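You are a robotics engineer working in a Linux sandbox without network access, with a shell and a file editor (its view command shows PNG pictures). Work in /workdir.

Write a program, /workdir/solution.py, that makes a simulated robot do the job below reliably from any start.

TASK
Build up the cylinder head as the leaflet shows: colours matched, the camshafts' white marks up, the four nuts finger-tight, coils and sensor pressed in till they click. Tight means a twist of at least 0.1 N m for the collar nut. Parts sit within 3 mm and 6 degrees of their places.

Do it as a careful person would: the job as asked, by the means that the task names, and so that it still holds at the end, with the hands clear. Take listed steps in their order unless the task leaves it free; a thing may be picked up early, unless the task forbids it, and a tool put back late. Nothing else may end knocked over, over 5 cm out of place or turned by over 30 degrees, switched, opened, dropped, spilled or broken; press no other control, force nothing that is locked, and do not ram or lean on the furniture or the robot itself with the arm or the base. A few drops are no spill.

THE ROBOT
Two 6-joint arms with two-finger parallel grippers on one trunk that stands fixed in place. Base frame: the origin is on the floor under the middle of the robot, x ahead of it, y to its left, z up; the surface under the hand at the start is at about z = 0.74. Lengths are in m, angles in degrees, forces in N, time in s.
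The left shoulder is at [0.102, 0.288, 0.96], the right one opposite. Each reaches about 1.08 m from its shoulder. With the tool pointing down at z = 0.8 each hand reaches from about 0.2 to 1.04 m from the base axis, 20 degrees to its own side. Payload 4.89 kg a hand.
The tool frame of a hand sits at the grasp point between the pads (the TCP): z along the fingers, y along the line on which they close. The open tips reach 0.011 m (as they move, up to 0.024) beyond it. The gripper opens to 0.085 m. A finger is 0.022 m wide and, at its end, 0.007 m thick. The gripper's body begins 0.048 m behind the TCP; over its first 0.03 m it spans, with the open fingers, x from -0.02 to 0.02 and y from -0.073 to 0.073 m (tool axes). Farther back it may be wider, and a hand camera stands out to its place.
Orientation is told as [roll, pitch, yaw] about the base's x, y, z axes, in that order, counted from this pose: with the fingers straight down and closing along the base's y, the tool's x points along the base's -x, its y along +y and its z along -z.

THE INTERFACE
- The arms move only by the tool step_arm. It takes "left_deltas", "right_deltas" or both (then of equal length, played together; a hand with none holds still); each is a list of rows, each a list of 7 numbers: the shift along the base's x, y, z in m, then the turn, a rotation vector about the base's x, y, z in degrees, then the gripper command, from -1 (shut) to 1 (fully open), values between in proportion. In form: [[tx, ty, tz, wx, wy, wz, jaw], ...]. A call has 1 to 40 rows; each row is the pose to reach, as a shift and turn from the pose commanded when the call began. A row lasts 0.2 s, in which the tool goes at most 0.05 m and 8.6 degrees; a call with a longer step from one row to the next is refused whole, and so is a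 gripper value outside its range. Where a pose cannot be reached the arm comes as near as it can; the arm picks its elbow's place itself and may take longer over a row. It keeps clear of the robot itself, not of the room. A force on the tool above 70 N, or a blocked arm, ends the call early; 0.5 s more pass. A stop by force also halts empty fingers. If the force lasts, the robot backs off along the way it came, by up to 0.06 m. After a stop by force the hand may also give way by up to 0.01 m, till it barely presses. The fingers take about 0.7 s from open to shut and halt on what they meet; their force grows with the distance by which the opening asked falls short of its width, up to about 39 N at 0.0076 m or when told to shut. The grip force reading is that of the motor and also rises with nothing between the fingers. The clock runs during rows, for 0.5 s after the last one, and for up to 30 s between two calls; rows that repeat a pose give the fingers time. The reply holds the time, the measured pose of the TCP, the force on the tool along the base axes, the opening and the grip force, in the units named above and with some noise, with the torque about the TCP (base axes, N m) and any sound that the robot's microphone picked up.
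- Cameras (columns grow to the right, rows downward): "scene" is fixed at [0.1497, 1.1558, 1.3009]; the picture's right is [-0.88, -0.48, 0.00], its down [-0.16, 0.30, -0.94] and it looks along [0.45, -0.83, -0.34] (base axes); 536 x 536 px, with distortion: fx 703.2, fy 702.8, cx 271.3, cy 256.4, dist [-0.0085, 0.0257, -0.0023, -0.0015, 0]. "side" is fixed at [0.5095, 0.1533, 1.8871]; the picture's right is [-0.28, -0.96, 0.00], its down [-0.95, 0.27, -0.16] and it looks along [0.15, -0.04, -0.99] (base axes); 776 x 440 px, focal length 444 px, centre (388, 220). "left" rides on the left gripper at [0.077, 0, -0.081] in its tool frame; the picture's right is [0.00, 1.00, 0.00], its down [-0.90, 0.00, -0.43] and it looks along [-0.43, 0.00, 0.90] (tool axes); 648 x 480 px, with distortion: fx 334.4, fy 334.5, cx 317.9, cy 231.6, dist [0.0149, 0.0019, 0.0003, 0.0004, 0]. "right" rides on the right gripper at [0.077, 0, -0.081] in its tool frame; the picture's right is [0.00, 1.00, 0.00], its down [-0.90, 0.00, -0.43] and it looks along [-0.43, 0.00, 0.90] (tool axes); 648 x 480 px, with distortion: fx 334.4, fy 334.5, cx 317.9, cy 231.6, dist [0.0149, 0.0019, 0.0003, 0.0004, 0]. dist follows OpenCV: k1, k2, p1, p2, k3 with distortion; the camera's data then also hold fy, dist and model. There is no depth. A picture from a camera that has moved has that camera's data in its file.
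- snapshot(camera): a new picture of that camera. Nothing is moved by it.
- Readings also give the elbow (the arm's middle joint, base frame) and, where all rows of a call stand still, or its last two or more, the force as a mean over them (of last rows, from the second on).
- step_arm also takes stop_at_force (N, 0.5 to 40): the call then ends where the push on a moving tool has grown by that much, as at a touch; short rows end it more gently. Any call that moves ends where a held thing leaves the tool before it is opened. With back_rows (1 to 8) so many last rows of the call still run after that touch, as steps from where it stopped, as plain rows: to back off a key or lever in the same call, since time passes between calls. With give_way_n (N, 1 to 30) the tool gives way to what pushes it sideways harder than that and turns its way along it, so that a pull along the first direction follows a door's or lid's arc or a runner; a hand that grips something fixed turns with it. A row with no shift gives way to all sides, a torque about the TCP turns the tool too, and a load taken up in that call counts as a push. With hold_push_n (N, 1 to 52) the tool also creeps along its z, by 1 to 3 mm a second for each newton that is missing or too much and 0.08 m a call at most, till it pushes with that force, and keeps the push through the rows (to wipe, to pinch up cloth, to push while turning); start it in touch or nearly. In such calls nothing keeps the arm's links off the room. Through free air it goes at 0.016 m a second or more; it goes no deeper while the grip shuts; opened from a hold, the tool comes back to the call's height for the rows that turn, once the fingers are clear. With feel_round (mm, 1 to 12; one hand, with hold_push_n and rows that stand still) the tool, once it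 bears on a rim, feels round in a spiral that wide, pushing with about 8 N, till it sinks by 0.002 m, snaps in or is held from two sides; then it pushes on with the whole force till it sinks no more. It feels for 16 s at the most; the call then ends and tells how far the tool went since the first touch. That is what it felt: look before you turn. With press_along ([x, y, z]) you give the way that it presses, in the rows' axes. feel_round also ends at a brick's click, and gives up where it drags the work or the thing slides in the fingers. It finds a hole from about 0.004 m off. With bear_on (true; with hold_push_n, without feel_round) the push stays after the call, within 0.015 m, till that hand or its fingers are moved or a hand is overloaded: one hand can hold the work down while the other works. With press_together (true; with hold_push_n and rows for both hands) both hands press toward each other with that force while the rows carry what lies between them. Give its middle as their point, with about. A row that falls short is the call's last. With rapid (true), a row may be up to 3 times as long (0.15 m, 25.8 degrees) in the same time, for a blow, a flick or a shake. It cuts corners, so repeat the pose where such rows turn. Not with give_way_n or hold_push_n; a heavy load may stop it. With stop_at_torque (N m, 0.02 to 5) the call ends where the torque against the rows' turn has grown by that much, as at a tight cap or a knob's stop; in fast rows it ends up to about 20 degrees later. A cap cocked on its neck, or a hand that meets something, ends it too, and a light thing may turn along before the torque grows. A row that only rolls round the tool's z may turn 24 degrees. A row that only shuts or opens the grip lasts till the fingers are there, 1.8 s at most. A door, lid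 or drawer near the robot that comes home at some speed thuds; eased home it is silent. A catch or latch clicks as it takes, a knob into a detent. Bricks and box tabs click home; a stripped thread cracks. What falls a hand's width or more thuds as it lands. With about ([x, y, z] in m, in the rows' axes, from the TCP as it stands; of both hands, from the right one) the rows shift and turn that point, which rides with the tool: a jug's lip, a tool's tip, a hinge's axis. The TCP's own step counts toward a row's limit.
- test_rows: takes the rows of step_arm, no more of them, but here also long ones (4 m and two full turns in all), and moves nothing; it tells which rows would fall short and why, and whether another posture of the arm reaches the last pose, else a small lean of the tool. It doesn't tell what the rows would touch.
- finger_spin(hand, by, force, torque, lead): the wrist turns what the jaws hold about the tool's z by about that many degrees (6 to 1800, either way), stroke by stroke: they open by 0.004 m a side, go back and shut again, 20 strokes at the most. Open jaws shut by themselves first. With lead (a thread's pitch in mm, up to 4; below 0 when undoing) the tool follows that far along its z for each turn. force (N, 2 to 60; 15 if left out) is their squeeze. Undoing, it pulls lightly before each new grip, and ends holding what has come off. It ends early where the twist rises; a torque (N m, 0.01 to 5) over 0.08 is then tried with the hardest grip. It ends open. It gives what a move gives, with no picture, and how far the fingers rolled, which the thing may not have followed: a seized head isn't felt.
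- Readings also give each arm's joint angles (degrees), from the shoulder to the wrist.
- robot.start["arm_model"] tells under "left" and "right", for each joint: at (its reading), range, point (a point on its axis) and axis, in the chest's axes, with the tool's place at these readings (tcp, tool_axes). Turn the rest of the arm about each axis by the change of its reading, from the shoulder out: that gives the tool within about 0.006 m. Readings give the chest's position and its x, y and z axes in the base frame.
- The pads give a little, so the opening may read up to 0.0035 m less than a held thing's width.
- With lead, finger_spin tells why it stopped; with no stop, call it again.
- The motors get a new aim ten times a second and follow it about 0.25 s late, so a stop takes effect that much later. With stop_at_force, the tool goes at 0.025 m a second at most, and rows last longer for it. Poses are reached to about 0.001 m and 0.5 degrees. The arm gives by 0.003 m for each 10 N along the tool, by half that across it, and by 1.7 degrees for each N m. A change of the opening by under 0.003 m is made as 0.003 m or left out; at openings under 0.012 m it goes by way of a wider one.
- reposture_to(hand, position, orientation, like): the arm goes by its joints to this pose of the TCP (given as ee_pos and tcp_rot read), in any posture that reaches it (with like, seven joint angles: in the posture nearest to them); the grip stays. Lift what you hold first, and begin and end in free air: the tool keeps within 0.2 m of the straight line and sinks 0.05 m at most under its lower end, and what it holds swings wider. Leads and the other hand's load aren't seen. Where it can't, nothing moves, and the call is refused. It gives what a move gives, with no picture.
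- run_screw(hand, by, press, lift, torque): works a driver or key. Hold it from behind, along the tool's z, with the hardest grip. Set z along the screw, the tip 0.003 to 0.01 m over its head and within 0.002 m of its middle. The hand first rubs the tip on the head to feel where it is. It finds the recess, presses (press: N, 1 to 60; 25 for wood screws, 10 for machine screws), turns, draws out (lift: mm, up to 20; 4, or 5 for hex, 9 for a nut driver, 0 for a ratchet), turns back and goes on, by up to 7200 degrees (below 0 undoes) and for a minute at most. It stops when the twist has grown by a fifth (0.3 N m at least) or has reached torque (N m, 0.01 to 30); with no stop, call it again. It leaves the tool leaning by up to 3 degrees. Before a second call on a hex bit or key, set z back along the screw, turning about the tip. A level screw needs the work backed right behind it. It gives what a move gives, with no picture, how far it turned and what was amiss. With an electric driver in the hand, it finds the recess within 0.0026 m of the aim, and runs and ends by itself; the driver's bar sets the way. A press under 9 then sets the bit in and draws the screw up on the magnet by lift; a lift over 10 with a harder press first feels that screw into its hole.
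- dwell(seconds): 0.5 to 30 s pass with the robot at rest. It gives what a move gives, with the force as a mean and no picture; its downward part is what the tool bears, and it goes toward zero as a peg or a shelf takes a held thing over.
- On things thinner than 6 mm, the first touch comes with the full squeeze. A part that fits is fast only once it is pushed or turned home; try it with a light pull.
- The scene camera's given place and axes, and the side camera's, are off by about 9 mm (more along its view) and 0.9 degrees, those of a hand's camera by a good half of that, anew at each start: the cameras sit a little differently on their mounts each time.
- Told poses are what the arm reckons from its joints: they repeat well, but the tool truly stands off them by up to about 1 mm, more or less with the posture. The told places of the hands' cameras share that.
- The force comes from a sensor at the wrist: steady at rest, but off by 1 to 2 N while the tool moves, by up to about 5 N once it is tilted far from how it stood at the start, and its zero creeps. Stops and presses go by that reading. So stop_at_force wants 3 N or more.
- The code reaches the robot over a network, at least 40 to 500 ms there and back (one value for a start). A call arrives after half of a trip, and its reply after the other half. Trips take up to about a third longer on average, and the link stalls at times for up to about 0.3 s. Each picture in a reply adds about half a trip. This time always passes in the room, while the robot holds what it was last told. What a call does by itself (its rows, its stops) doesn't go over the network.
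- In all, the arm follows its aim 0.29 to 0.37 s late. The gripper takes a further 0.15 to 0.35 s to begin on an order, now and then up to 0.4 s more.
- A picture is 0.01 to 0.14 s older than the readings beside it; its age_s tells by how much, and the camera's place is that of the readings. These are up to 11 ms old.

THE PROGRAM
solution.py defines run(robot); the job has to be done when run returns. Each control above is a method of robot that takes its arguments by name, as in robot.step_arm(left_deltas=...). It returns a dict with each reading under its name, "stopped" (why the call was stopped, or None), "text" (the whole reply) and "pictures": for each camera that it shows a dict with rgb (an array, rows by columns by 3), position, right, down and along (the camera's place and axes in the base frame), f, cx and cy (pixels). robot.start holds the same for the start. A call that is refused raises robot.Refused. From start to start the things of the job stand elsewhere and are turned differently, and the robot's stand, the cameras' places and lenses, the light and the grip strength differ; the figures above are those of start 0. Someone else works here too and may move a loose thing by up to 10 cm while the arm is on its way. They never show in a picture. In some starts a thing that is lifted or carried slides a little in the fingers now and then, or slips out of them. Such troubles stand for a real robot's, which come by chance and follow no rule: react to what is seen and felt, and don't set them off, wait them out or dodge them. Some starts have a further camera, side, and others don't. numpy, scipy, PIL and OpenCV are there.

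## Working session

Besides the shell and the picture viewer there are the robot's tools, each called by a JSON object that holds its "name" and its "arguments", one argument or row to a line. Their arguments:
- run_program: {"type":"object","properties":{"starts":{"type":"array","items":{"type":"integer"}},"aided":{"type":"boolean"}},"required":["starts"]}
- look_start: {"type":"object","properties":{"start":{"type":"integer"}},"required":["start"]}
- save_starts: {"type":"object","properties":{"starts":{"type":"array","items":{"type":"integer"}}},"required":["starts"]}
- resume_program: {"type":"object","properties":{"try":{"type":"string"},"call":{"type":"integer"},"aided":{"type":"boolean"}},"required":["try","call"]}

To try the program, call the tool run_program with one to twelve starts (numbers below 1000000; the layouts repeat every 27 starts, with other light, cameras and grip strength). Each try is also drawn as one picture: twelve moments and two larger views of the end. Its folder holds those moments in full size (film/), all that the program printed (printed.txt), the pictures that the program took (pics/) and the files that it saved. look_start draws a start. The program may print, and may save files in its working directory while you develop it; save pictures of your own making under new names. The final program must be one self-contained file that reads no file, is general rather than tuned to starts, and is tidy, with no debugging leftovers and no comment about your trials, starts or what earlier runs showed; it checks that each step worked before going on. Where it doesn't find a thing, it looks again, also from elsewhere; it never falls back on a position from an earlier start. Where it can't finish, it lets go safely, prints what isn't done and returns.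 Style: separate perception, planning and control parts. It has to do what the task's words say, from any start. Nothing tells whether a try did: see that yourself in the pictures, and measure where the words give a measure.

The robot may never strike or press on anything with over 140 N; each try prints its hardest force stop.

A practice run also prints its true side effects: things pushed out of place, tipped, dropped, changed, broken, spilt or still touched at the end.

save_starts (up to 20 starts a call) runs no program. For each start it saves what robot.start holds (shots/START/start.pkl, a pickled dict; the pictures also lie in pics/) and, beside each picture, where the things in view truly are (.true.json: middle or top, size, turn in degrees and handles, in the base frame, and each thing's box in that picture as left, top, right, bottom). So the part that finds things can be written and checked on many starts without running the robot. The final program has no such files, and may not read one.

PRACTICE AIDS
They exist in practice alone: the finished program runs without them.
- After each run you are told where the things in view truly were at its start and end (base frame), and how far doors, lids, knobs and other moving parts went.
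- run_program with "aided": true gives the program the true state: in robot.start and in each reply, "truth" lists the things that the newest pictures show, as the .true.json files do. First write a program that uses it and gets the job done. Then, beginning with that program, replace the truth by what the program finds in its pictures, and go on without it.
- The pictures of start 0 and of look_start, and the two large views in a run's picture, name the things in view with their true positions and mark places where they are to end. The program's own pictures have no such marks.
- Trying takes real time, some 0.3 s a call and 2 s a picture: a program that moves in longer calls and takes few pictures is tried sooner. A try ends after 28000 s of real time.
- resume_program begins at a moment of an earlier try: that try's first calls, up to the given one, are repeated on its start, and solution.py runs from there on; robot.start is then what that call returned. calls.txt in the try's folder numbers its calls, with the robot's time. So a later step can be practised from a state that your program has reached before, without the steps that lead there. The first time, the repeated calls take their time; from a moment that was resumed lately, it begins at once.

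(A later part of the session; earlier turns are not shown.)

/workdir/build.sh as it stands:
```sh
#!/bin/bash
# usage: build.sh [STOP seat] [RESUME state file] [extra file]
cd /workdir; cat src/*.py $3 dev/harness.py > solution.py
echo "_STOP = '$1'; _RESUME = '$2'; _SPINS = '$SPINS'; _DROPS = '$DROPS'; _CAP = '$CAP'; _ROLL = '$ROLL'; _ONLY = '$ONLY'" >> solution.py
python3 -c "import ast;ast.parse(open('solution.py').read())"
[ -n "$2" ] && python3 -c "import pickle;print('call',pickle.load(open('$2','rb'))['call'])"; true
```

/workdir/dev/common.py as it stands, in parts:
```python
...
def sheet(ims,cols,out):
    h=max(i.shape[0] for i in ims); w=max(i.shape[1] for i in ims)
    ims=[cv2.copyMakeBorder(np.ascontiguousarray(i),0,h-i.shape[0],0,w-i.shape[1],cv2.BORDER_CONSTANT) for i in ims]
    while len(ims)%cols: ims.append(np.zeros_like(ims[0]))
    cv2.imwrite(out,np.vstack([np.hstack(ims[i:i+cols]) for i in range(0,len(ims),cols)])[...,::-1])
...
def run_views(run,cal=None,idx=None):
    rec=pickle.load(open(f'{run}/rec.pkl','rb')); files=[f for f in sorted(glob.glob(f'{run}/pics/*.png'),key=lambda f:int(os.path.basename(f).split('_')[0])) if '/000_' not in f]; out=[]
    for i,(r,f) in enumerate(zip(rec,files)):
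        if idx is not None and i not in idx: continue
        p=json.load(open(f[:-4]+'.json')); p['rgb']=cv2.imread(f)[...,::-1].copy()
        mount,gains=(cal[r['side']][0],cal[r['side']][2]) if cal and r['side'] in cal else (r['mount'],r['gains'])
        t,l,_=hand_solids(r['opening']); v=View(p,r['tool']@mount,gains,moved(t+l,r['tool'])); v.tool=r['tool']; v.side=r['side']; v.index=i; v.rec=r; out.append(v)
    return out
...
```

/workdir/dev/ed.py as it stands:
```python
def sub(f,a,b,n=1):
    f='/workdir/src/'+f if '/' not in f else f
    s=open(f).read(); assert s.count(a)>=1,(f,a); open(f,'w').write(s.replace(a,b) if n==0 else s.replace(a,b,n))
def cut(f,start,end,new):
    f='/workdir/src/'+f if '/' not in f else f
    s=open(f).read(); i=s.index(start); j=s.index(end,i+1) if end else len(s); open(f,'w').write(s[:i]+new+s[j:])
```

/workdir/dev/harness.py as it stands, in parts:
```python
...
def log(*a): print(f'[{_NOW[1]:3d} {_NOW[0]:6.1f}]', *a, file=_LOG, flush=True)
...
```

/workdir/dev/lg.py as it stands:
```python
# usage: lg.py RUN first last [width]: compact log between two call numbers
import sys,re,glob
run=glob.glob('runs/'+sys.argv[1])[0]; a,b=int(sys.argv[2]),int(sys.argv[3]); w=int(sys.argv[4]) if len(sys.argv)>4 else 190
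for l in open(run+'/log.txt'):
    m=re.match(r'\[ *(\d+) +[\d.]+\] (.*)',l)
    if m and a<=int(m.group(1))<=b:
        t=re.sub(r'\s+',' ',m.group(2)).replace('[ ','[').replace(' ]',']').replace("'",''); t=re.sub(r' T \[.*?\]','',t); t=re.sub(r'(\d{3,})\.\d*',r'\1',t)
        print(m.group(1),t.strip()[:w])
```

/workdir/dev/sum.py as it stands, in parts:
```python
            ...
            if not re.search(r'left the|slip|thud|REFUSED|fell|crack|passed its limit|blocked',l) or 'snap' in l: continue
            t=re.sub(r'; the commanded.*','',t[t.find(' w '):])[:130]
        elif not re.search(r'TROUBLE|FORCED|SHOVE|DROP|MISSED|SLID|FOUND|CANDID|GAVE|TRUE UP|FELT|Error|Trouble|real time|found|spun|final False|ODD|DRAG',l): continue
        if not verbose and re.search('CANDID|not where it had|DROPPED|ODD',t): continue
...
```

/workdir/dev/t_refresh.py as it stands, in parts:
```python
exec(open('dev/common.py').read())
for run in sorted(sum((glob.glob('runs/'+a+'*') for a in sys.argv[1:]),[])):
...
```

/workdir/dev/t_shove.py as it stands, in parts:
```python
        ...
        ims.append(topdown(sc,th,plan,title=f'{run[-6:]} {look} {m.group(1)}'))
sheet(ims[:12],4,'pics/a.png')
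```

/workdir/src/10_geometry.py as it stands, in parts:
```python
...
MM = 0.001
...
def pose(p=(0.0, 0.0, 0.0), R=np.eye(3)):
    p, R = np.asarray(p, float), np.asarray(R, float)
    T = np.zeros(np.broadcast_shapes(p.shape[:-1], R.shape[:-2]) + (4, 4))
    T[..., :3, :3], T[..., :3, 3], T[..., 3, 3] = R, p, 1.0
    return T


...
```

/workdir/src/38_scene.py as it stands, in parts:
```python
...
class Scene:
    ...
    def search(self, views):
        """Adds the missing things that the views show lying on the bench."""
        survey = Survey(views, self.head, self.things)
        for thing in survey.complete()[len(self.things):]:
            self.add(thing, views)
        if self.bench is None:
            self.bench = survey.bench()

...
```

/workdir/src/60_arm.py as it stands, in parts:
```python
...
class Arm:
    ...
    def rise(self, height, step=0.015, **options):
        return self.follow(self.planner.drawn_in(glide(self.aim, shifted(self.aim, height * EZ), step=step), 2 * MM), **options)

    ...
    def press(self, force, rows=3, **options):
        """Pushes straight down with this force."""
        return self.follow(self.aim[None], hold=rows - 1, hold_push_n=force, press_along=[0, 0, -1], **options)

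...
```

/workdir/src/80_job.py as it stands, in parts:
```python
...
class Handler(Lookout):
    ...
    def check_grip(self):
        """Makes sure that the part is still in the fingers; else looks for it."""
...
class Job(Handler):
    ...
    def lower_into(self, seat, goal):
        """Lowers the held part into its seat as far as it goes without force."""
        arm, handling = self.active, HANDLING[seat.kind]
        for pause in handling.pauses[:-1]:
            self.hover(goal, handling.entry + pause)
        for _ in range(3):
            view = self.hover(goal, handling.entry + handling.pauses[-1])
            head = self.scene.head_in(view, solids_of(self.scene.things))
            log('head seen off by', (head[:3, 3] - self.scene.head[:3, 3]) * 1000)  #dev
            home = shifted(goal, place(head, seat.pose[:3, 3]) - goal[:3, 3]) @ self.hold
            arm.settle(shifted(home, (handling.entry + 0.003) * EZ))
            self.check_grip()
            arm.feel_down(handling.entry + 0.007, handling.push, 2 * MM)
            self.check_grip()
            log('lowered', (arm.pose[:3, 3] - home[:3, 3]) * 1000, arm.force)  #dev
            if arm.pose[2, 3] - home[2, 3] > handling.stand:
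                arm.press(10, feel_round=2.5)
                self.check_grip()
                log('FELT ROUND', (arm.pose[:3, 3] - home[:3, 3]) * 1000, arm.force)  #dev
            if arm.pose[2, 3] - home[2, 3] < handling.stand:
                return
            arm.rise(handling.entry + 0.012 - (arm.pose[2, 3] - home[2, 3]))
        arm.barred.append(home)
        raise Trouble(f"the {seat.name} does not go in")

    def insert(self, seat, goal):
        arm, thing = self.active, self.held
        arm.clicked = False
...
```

```bash
cd /workdir; cat > dev/ends.py <<'EOF'
# usage: ends.py RUN : the last hand picture of each run, side by side
exec(open('dev/common.py').read())
ims=[]
for run in sorted(glob.glob('runs/'+sys.argv[1]+'*'),key=lambda r:int(r.split('start')[1])):
    f=sorted(glob.glob(run+'/pics/*.png'),key=lambda f:int(os.path.basename(f).split('_')[0]))[-int(sys.argv[2]) if len(sys.argv)>2 else -2]
    im=np.ascontiguousarray(cv2.imread(f)[30:370,110:540,::-1]); cv2.putText(im,run.split('start')[1],(3,16),0,0.6,(255,255,0),2); ims.append(im)
sheet(ims,4,'pics/a.png')
EOF
python3 dev/ends.py 020; grep -h -E "pressed|^\[.*\] roll" runs/020*/log.txt | sed 's/.*\] \(pressed\|roll\)/\1/' | awk '{ if ($1=="roll") r=r sprintf("%.1f ",$2); else p[$2" "$3]++ } END {print r; for (k in p) print k, p[k]}'; python3 dev/lg.py 020_start146 322 370 190; python3 dev/lg.py 020_start145 345 352 190
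```

```text
0.3 1.8 0.2 0.0 1.5 0.4 1.0 0.0 1.7 0.0 2.7 0.3 0.1 0.7 0.4 2.0 0.7 1.1 4.1 4.5 1.0 1.9 2.1 0.4 2.2 1.0 4.6 2.9 0.9 1.7 1.7 1.5 1.2 0.7 0.9 1.6 0.2 1.2 0.2 0.1 1.1 0.5 1.0 0.6 0.2 0.4 1.6 1.0 0.7 0.5 0.2 1.4 2.3 0.3 1.8 0.1 1.8 1.5 1.9 1.2 2.3 0.7 0.2 0.5 2.0 1.4 0.9 3.5 0.5 0.5 2.2 0.2 3.2 1.9 0.8 1.5 1.6 1.7 0.9 
18 True 6
28 True 16
38 True 14
322 . l 1 [588 24.3 833] [-4.7 13.4 -20.4] F [-0.7 0.4 -0.3] w 30.0 0.2
323 . l 5 [542 31.7 800] [-0.3 0. -28.4] F [-0.2 -0.1 0.5] w 30.0 0.0
324 . look left 87
324 track nut 1 0.95 57 [0.16 -0.06 -0.1 -0.05 -0.19 -0.22]
324 track nut 2 0.89 121 [-0.1 0.06 0.15 0.05 -0.11 0.21]
324 last look [0.09 -0. 0.05]
325 . l 7 {stop_at_force: 5} [541 32.1 770] [-0.2 -0.4 -28.4] F [-0.7 0.3 0.3] w 30.0 0.0
326 . l 1 [541 32.1 770] [-0.2 -0.4 -28.4] F [-0.6 0.2 0.4] w 14.8 40.0
327 . l 5 {stop_at_force: 30} [541 32.4 781] [-0.2 -0.4 -28.4] F [-0.8 0.7 -0.6] w 14.8 40.9
328 . l 30 [774 115 895] [-0.1 0. -14.7] F [-1.1 0.5 0.1] w 14.8 40.5
329 . look left 88
329 in hand [0.12 -0.1 -0.03 0.02 -1.27 -0.01] q 0.71 39 18 wide [0.27 -0.15 -0.2 -0.05 -2.7 -0.01] 0.76 39 20
329 head seen off by [0.73 -0.71 -0.88]
330 . l 2 [776 115 889] [0.1 1.4 -14.7] F [-0.9 0.5 -0.5] w 14.8 40.9
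331 . l 1 [776 115 889] [0.1 1.4 -14.7] F [-0.6 0.6 0.] w 14.8 41.3
332 . l 9 {stop_at_force: 4.0} [775 115 886] [0.1 1.4 -14.7] F [-0.2 0.3 0.6] w 14.8 41.1 stopped in row 5 (left hand): the force on the tool changed by as much as was asked; the commanded pose 
332 lowered [-0.06 0.06 8.86] [-0.2 0.3 0.6]
333 . l 3 {hold_push_n: 10, press_along: [0, 0, -1], feel_round: 2.5} [775 115 886] [0.2 0.6 -15.1] F [0.6 0. 0.9] w 14.8 41.0 the left tool went since the first touch: [-0.0003, 0.0, 0.0] | sto
333 FELT ROUND [-0.36 0.06 8.86] [0.6 0. 0.9]
334 . l 2 [775 114 899] [0.2 0.6 -15.1] F [-0.2 0.3 -0.1] w 14.8 40.7
335 . l 2 [774 115 895] [0.2 1.1 -14.6] F [-0.6 0. -0.2] w 14.8 40.6
336 . look left 89
336 in hand [0.2 -0.11 -0.02 0.03 -1.12 -0.] q 0.76 39 20 wide [0.35 -0.14 -0.21 0.16 -2.18 -0.01] 0.79 39 21
336 head seen off by [0.66 -0.87 -0.81]
337 . l 2 [776 114 890] [0.1 2.5 -14.6] F [-0.7 0.5 0.4] w 14.8 40.8
338 . l 1 [776 115 889] [0.1 2.5 -14.6] F [-0.7 0.3 0.3] w 14.8 41.0
339 . l 1 [776 115 889] [0.1 2.5 -14.6] F [-0.6 0.3 0.2] w 14.8 41.1
340 . l 1 [776 114 889] [0.1 2.5 -14.6] F [-0.3 0.4 -0.3] w 14.8 40.9
341 . l 9 {stop_at_force: 4.0} [775 114 886] [0.1 2.5 -14.6] F [-0.5 0.7 0.4] w 14.8 40.9 stopped in row 5 (left hand): the force on the tool changed by as much as was asked; the commanded pose 
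341 lowered [-0.43 0.05 8.82] [-0.5 0.7 0.4]
342 . l 3 {hold_push_n: 10, press_along: [0, 0, -1], feel_round: 2.5} [775 114 886] [0.2 1.7 -15.1] F [0.3 0.6 1.5] w 14.8 40.9 the left tool went since the first touch: [-0.0003, 0.0, 0.0] | st
342 FELT ROUND [-0.73 0.05 8.82] [0.3 0.6 1.5]
343 . l 2 [775 114 899] [0.2 1.6 -15.1] F [-0.4 0.3 -0.1] w 14.8 41.1
344 . l 2 [776 115 895] [0.1 2.1 -14.5] F [-0.4 0.3 0.3] w 14.8 40.8
345 . look left 90
345 in hand [0.11 -0.06 -0.02 0.01 -1.19 -0.] q 0.73 39 19 wide [0.26 -0.06 -0.24 0.07 -2.31 0.] 0.73 39 19
345 head seen off by [0.89 -0.91 -0.71]
346 . l 2 [777 114 890] [0. 3.6 -14.6] F [-0.7 0.5 0.1] w 14.8 40.8
347 . l 9 {stop_at_force: 4.0} [776 114 886] [0. 3.7 -14.6] F [-1.2 0.1 0.2] w 14.8 40.9 stopped in row 4 (left hand): the force on the tool changed by as much as was asked; the commanded pose n
347 lowered [-0.47 0.14 9.12] [-1.2 0.1 0.2]
348 . l 3 {hold_push_n: 10, press_along: [0, 0, -1], feel_round: 2.5} [776 114 886] [0. 3. -14.6] F [0.1 0.2 0.4] w 14.8 40.8 the left tool went since the first touch: [-0.0002, 0.0001, 0.0] | s
348 FELT ROUND [-0.67 0.14 9.12] [0.1 0.2 0.4]
349 . l 2 [776 115 898] [0. 3. -14.6] F [-0.2 0.7 0.] w 14.8 40.6
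349 TROUBLE the nut 1 does not go in
350 . l 1 [776 114 898] [0. 3. -14.6] F [-0.4 0.4 -0.2] w 14.8 40.7
351 . l 20 [645 275 781] [0. 3.5 -0.3] F [0. 0.1 -0.1] w 14.8 40.6
352 . look left 91
352 in hand [0.17 -0.01 -0.06 0. -1.01 -0.] q 0.77 39 20 wide [0.49 0.01 -0.52 -0.01 -2.14 0.06] 0.79 43 23
353 . l 1 [646 275 774] [0.2 4.5 0.2] F [-0.4 -0.2 0.] w 14.8 40.7
354 . l 12 {stop_at_force: 3.5} [646 275 770] [0.2 4.5 0.2] F [-0.7 0.2 1.2] w 14.8 41.5 stopped in row 7 (left hand): the force on the tool changed by as much as was asked; the commanded pose n
355 . l 1 [646 275 770] [0.2 4.5 0.2] F [-0.5 0.4 0.4] w 20.9 0.0
356 . l 4 [646 275 815] [0.2 4.5 0.2] F [-0.4 0.3 -0.5] w 20.9 0.1
357 . l 17 [327 688 1179] [0. 0.2 45.1] F [0.2 0.3 -0.3] w 20.9 0.1
358 . r 22 [575 -14.9 842] [4.8 13.1 20.3] F [0.7 1.2 0.7] w 85.3 0.1
359 . look right 92
359 track nut 1 0.38 64 [-0.23 0.02 -0.01 0.02 -0.03 6.86]
360 . r 5 [571 -24.3 922] [4.8 13. 20.3] F [0.8 1.8 0.5] w 85.3 0.0
361 . look right 93
362 . r 8 [484 -20.6 916] [0.1 -14. 0.2] F [-0.5 0.8 0.5] w 85.3 0.0
363 . look right 94
364 . r 13 [533 32.2 916] [-7.5 -12. -59.2] F [0.2 1.6 1.3] w 85.3 0.1
365 . look right 95
365 CANDIDATE nut [536 -19.62 747] [-0. -0. 1.] 0.81
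366 . r 16 [543 -47.1 846] [-14.1 -1.3 -139] F [0.5 1.3 0.4] w 85.3 0.1
367 . look right 96
368 . r 8 [523 -92.2 819] [-40.2 13.3 -164] F [-0.4 0.8 -0.1] w 85.3 0.0
369 . look right 97
369 track nut 2 0.86 113 [-0.38 -0.14 -0.41 1.35 1.68 -0.38]
369 FOUND nut [536 -19.72 747] [-0. 0.01 1.] 0.81 stage 0
369 TROUBLE a nut was not where it had been
370 . r 30 [571 -17.8 842] [4.8 12.4 11.8] F [0.4 1.5 0.3] w 85.3 0.0
345 . r 1 [537 -629 924] [0.7 0.1 -40.3] F [0.2 -0.2 -0.9] w 84.8 0.0
346 . r 11 [218 -652 832] [-3.5 13.4 -60.5] F [0.6 -0.6 0.7] w 84.8 0.1
347 . look right 88
347 track nut 1 0.3 64 [0.04 1.31 0.03 0.15 -0.01 22.21]
348 . r 5 [218 -644 912] [-3.5 13.4 -60.5] F [0.6 -0.8 0.6] w 84.8 0.1
349 . look right 89
350 . r 10 [161 -626 908] [5.9 -6.8 -29.1] F [0. 0. -0.5] w 84.8 0.1 right hand out of reach, approached as far as the arm can: row 8 (row 8: the arm would meet the robots body; short by 0.012 m
350 TROUBLE the right arm did not get to its pose (None)
351 . r 9 [183 -703 894] [28.2 0.3 0.1] F [-0.4 0.2 1.6] w 84.8 0.0
352 . look right 90
```

View /workdir/pics/a.png

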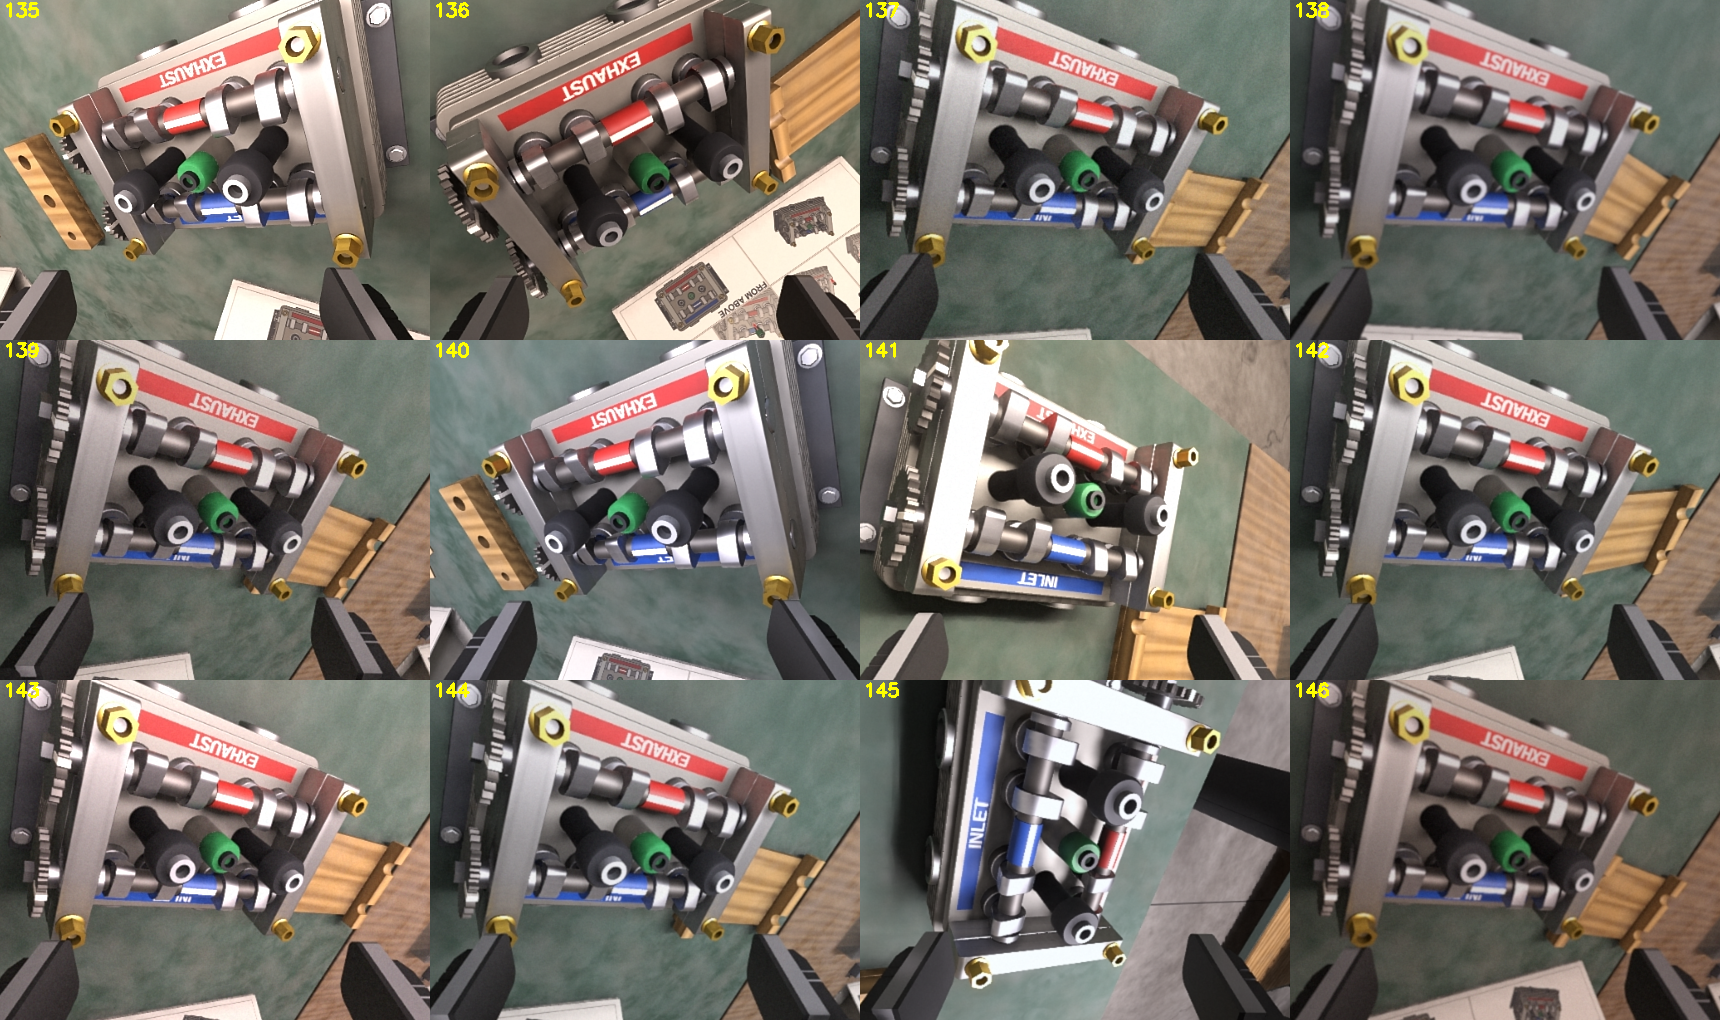

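```bash
cd /workdir; python3 - <<'EOF'
import glob,re,collections
import numpy as np
rows=[]; texts=collections.defaultdict(list)
for run in sorted(glob.glob('runs/0[12]*')):
    try: L=open(run+'/log.txt').read().split('\n')
    except: continue
    if run[5:8]<'014': continue
    seat='';off=0;low=None
    for i,l in enumerate(L):
        m=re.search(r'STATE before (.*) call',l)
        if m: seat=m.group(1)
        v=lambda l:[float(x) for x in re.findall(r'-?\d+\.\d*',l[l.find(']')+1:])]
        if 'head seen off' in l: off=v(l)[2]
        if ' lowered ' in l:
            low=v(l)[2]
            if seat.startswith('nut'): rows.append((low,off))
        if 'FELT ROUND' in l:
            t=L[i-1]; t=t[t.find('went since'):]; texts[(seat.split()[0] if 'tappet' not in seat else 'tappet',re.sub(r'[-\d.]+','',t[t.find('|'):])[:150])].append((round(low,1),round(v(l)[2],1),round(off,1)))
r=np.array(rows); print(len(r))
for name,x in (('vs view',r[:,0]),('vs survey',r.sum(1))):
    print(name,np.percentile(x,[0,2,10,50,90,98,100]).round(2),x.std().round(2))
for k,v in texts.items(): print(k,len(v),v[:30])
EOF
```

```text
178
vs view [ 6.13  6.83  7.28  7.96 11.13 12.22 14.28] 1.53
vs survey [ 6.3   6.87  7.34  8.   11.23 12.08 14.77] 1.51
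('tappet', '| stopped in row  (left hand): it sank and bears again, or is held from two sides; the commanded pose is now the measured one') 7 [(2.3, 1.7, -0.4), (12.8, 0.8, 0.1), (12.5, 0.8, -0.2), (12.4, 0.8, 0.1), (13.0, 0.9, -0.5), (12.2, 0.3, 0.2), (12.3, 0.2, 0.1)]
('tappet', '| stopped in row  (right hand): it sank and bears again, or is held from two sides; the commanded pose is now the measured one') 7 [(10.9, -0.3, -0.1), (13.7, 1.3, -0.0), (18.2, 10.1, 0.1), (13.2, 1.1, -0.1), (12.5, 0.8, 0.2), (13.5, 1.5, -0.1), (11.7, 0.4, -0.2)]
('tappet', ']') 2 [(15.4, 3.9, 0.2), (12.0, -0.2, 0.4)]
('bridge', '| stopped in row  (right hand): it sank and bears again, or is held from two sides; the commanded pose is now the measured one') 27 [(7.5, 5.3, 0.3), (29.3, 5.7, -0.1), (29.1, 14.2, -0.1), (30.1, 14.1, 0.1), (29.4, 14.8, 0.1), (28.7, 13.7, -0.0), (28.1, 13.2, 0.3), (28.3, 13.0, 0.0), (28.3, 12.9, 0.4), (28.4, 12.9, 0.1), (28.1, 12.7, 0.2), (28.9, 13.2, -0.1), (28.6, 13.1, -0.1), (28.4, 13.2, -0.0), (28.8, 13.4, 0.3), (28.5, 12.9, 0.3), (28.0, 12.3, 0.3), (29.2, 14.9, 0.0), (30.0, 15.8, 0.2), (29.6, 16.2, 0.1), (25.7, 12.1, 0.2), (27.0, 13.4, 0.2), (29.1, 15.2, 0.3), (29.8, 15.8, 0.1), (27.3, 12.9, 0.3), (31.1, 1.5, -0.2), (27.5, -0.3, 0.1)]
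('bridge', ']') 10 [(7.7, 5.8, -0.2), (8.9, 7.1, 0.1), (7.5, 5.3, -0.1), (8.0, 4.5, 1.0), (31.1, 30.5, 0.0), (30.3, 29.5, 0.1), (29.1, 14.7, 0.1), (30.6, 28.5, -0.2), (28.8, 27.0, 0.1), (28.0, 26.2, 0.3)]
('bridge', '| stopped in row  (left hand): it sank and bears again, or is held from two sides; the commanded pose is now the measured one') 15 [(7.9, 6.5, 0.3), (31.0, 16.4, 0.2), (32.2, 15.3, -0.0), (32.4, 15.2, 0.1), (28.3, 13.0, 0.1), (28.0, 12.7, 0.3), (28.2, 13.2, -0.2), (29.1, 13.8, 0.0), (28.9, 14.0, 0.2), (26.6, 12.9, 0.2), (28.9, 13.8, 0.1), (29.2, 13.9, -0.0), (29.1, 14.2, 0.1), (29.2, 13.4, 0.4), (30.2, 0.5, 0.1)]
('nut', '| stops so far: , the hardest at  N | stopped in row  (right hand): it sank and bears again, or is held from two sides; the commanded pose is now the ') 1 [(8.9, 8.7, -0.3)]
('nut', '| stops so far: , the hardest at  N') 36 [(11.9, 10.9, -0.5), (11.2, 11.0, 0.2), (11.1, 10.7, -0.3), (10.8, 9.9, 0.1), (10.3, 9.5, 0.3), (10.3, 10.1, 0.2), (11.5, 10.2, -0.1), (11.0, 10.6, 0.1), (14.3, 13.7, 0.5), (11.8, 10.2, -0.1), (11.5, 11.3, -0.3), (10.8, 10.7, -0.0), (10.5, 9.8, 0.0), (10.4, 9.6, 0.2), (10.6, 10.0, 0.3), (11.9, 10.9, -0.1), (11.5, 11.4, 0.1), (11.8, 11.6, -0.3), (11.2, 9.6, -0.3), (10.4, 10.2, -0.1), (10.0, 9.7, 0.0), (11.8, 11.1, -0.2), (11.8, 11.5, -0.3), (11.0, 11.0, 0.1), (11.1, 10.7, 0.5), (11.4, 11.0, 0.2), (10.9, 10.5, 0.4), (12.3, 11.6, -0.1), (12.2, 11.9, -0.1), (12.3, 11.7, -0.2)]
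('nut', '| stopped in row  (right hand): it sank and bears again, or is held from two sides; the commanded pose is now the measured one') 6 [(9.5, 8.1, 0.1), (8.7, 8.5, -0.6), (9.6, 8.6, 0.2), (8.7, 8.7, 0.2), (8.7, 8.6, 0.2), (8.8, 7.3, 0.1)]
('sensor', '| stopped in row  (left hand): it sank and bears again, or is held from two sides; the commanded pose is now the measured one') 1 [(15.8, 0.7, 0.1)]
('nut', '| stopped in row  (left hand): it sank and bears again, or is held from two sides; the commanded pose is now the measured one') 4 [(8.8, 8.7, -0.0), (8.9, 8.9, -0.9), (8.8, 8.8, -0.8), (9.1, 9.1, -0.7)]
```

```bash
cd /workdir; cat > /tmp/e.py <<'EOF'
exec(open('dev/ed.py').read())
cut('80_job.py','            if arm.pose[2, 3] - home[2, 3] > handling.stand:','            arm.rise(handling.entry + 0.012','''            if arm.pose[2, 3] - home[2, 3] < handling.stand:
                return
            caught = "sank" in str(arm.press(10, feel_round=2.5))
            self.check_grip()
            log('FELT ROUND', (arm.pose[:3, 3] - home[:3, 3]) * 1000, arm.force, caught)  #dev
            if arm.pose[2, 3] - home[2, 3] < handling.stand + caught * MM:
                return
''')
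EOF
python3 /tmp/e.py; sed -n '/def lower_into/,/def insert/p' src/80_job.py; python3 - <<'EOF'
s=open('/workdir/dev/sum.py').read()
s=s.replace("elif not re.search(r'TROUBLE","elif re.search(r'did not get to its pose .stopped in row \\d+ .\\w+ hand.: the held|spun 2[0-3]\\d\\d.*twist|final False|found all',l) and not verbose: continue\n        elif not re.search(r'TROUBLE")
s=s.replace("t[t.find(' w '):])[:130]","t[t.find(' w '):])[:130]; t='SLIP' if 'held thing left' in t else t")
open('/workdir/dev/sum.py','w').write(s)
EOF
python3 dev/sum.py 020_start144 020_start141; CAP=4200 ./build.sh
```

```text
    def lower_into(self, seat, goal):
        """Lowers the held part into its seat as far as it goes without force."""
        arm, handling = self.active, HANDLING[seat.kind]
        for pause in handling.pauses[:-1]:
            self.hover(goal, handling.entry + pause)
        for _ in range(3):
            view = self.hover(goal, handling.entry + handling.pauses[-1])
            head = self.scene.head_in(view, solids_of(self.scene.things))
            log('head seen off by', (head[:3, 3] - self.scene.head[:3, 3]) * 1000)  #dev
            home = shifted(goal, place(head, seat.pose[:3, 3]) - goal[:3, 3]) @ self.hold
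            arm.settle(shifted(home, (handling.entry + 0.003) * EZ))
            self.check_grip()
            arm.feel_down(handling.entry + 0.007, handling.push, 2 * MM)
            self.check_grip()
            log('lowered', (arm.pose[:3, 3] - home[:3, 3]) * 1000, arm.force)  #dev
            if arm.pose[2, 3] - home[2, 3] < handling.stand:
                return
            caught = "sank" in str(arm.press(10, feel_round=2.5))
            self.check_grip()
            log('FELT ROUND', (arm.pose[:3, 3] - home[:3, 3]) * 1000, arm.force, caught)  #dev
            if arm.pose[2, 3] - home[2, 3] < handling.stand + caught * MM:
                return
            arm.rise(handling.entry + 0.012 - (arm.pose[2, 3] - home[2, 3]))
        arm.barred.append(home)
        raise Trouble(f"the {seat.name} does not go in")

    def insert(self, seat, goal):
===== 020_start141 layout 6

 #blue tappet 2: <79> FELT ROUND [-0.69 -1.88 1.52] [0. 0.3 0.6]
 #red tappet 2: <145> SLID [0.35 -0.02 3.38 0. -0.16 0.]
 #bridge 1: <249> SLIP <261> FOUND bridge [692 -196 750] [-0. -0. 1.] 0.92 stage 0 <278> FOUND bridge [736 -227 749] [0.02 -0. 1.] 0.9 stage 0
 #nut 4: <393> SLIP <405> FOUND nut [621 -400 747] [0. -0.02 1.] 0.9 stage 0
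 #sensor: <436> SLID [0.22 -0.25 0.3 1.84 -0.7 0.13]
 #coil 2: <515> real time 1480 cpu 83
===== 020_start144 layout 9

 #blue tappet 3: <85> SLIP <117> FOUND blue tappet [817 -160 754] [-1. 0. 0.01] 0.64 stage 1
 #blue tappet 4: <151> SLID [-0.74 0.09 -1.45 -0.31 -5.39 0.35]
 #bridge 1: <322> FELT ROUND [0.55 -0.24 0.54] [0. -1.4 -0.3]
 #nut 1: <363> FELT ROUND [-0.16 -0.36 7.33] [0.8 1.4 1.3]
 #sensor: <454> SLIP <466> FOUND sensor [606 162 753] [1. 0. 0.01] 0.8 stage 0
 #coil 2: <559> real time 1656 cpu 177
```

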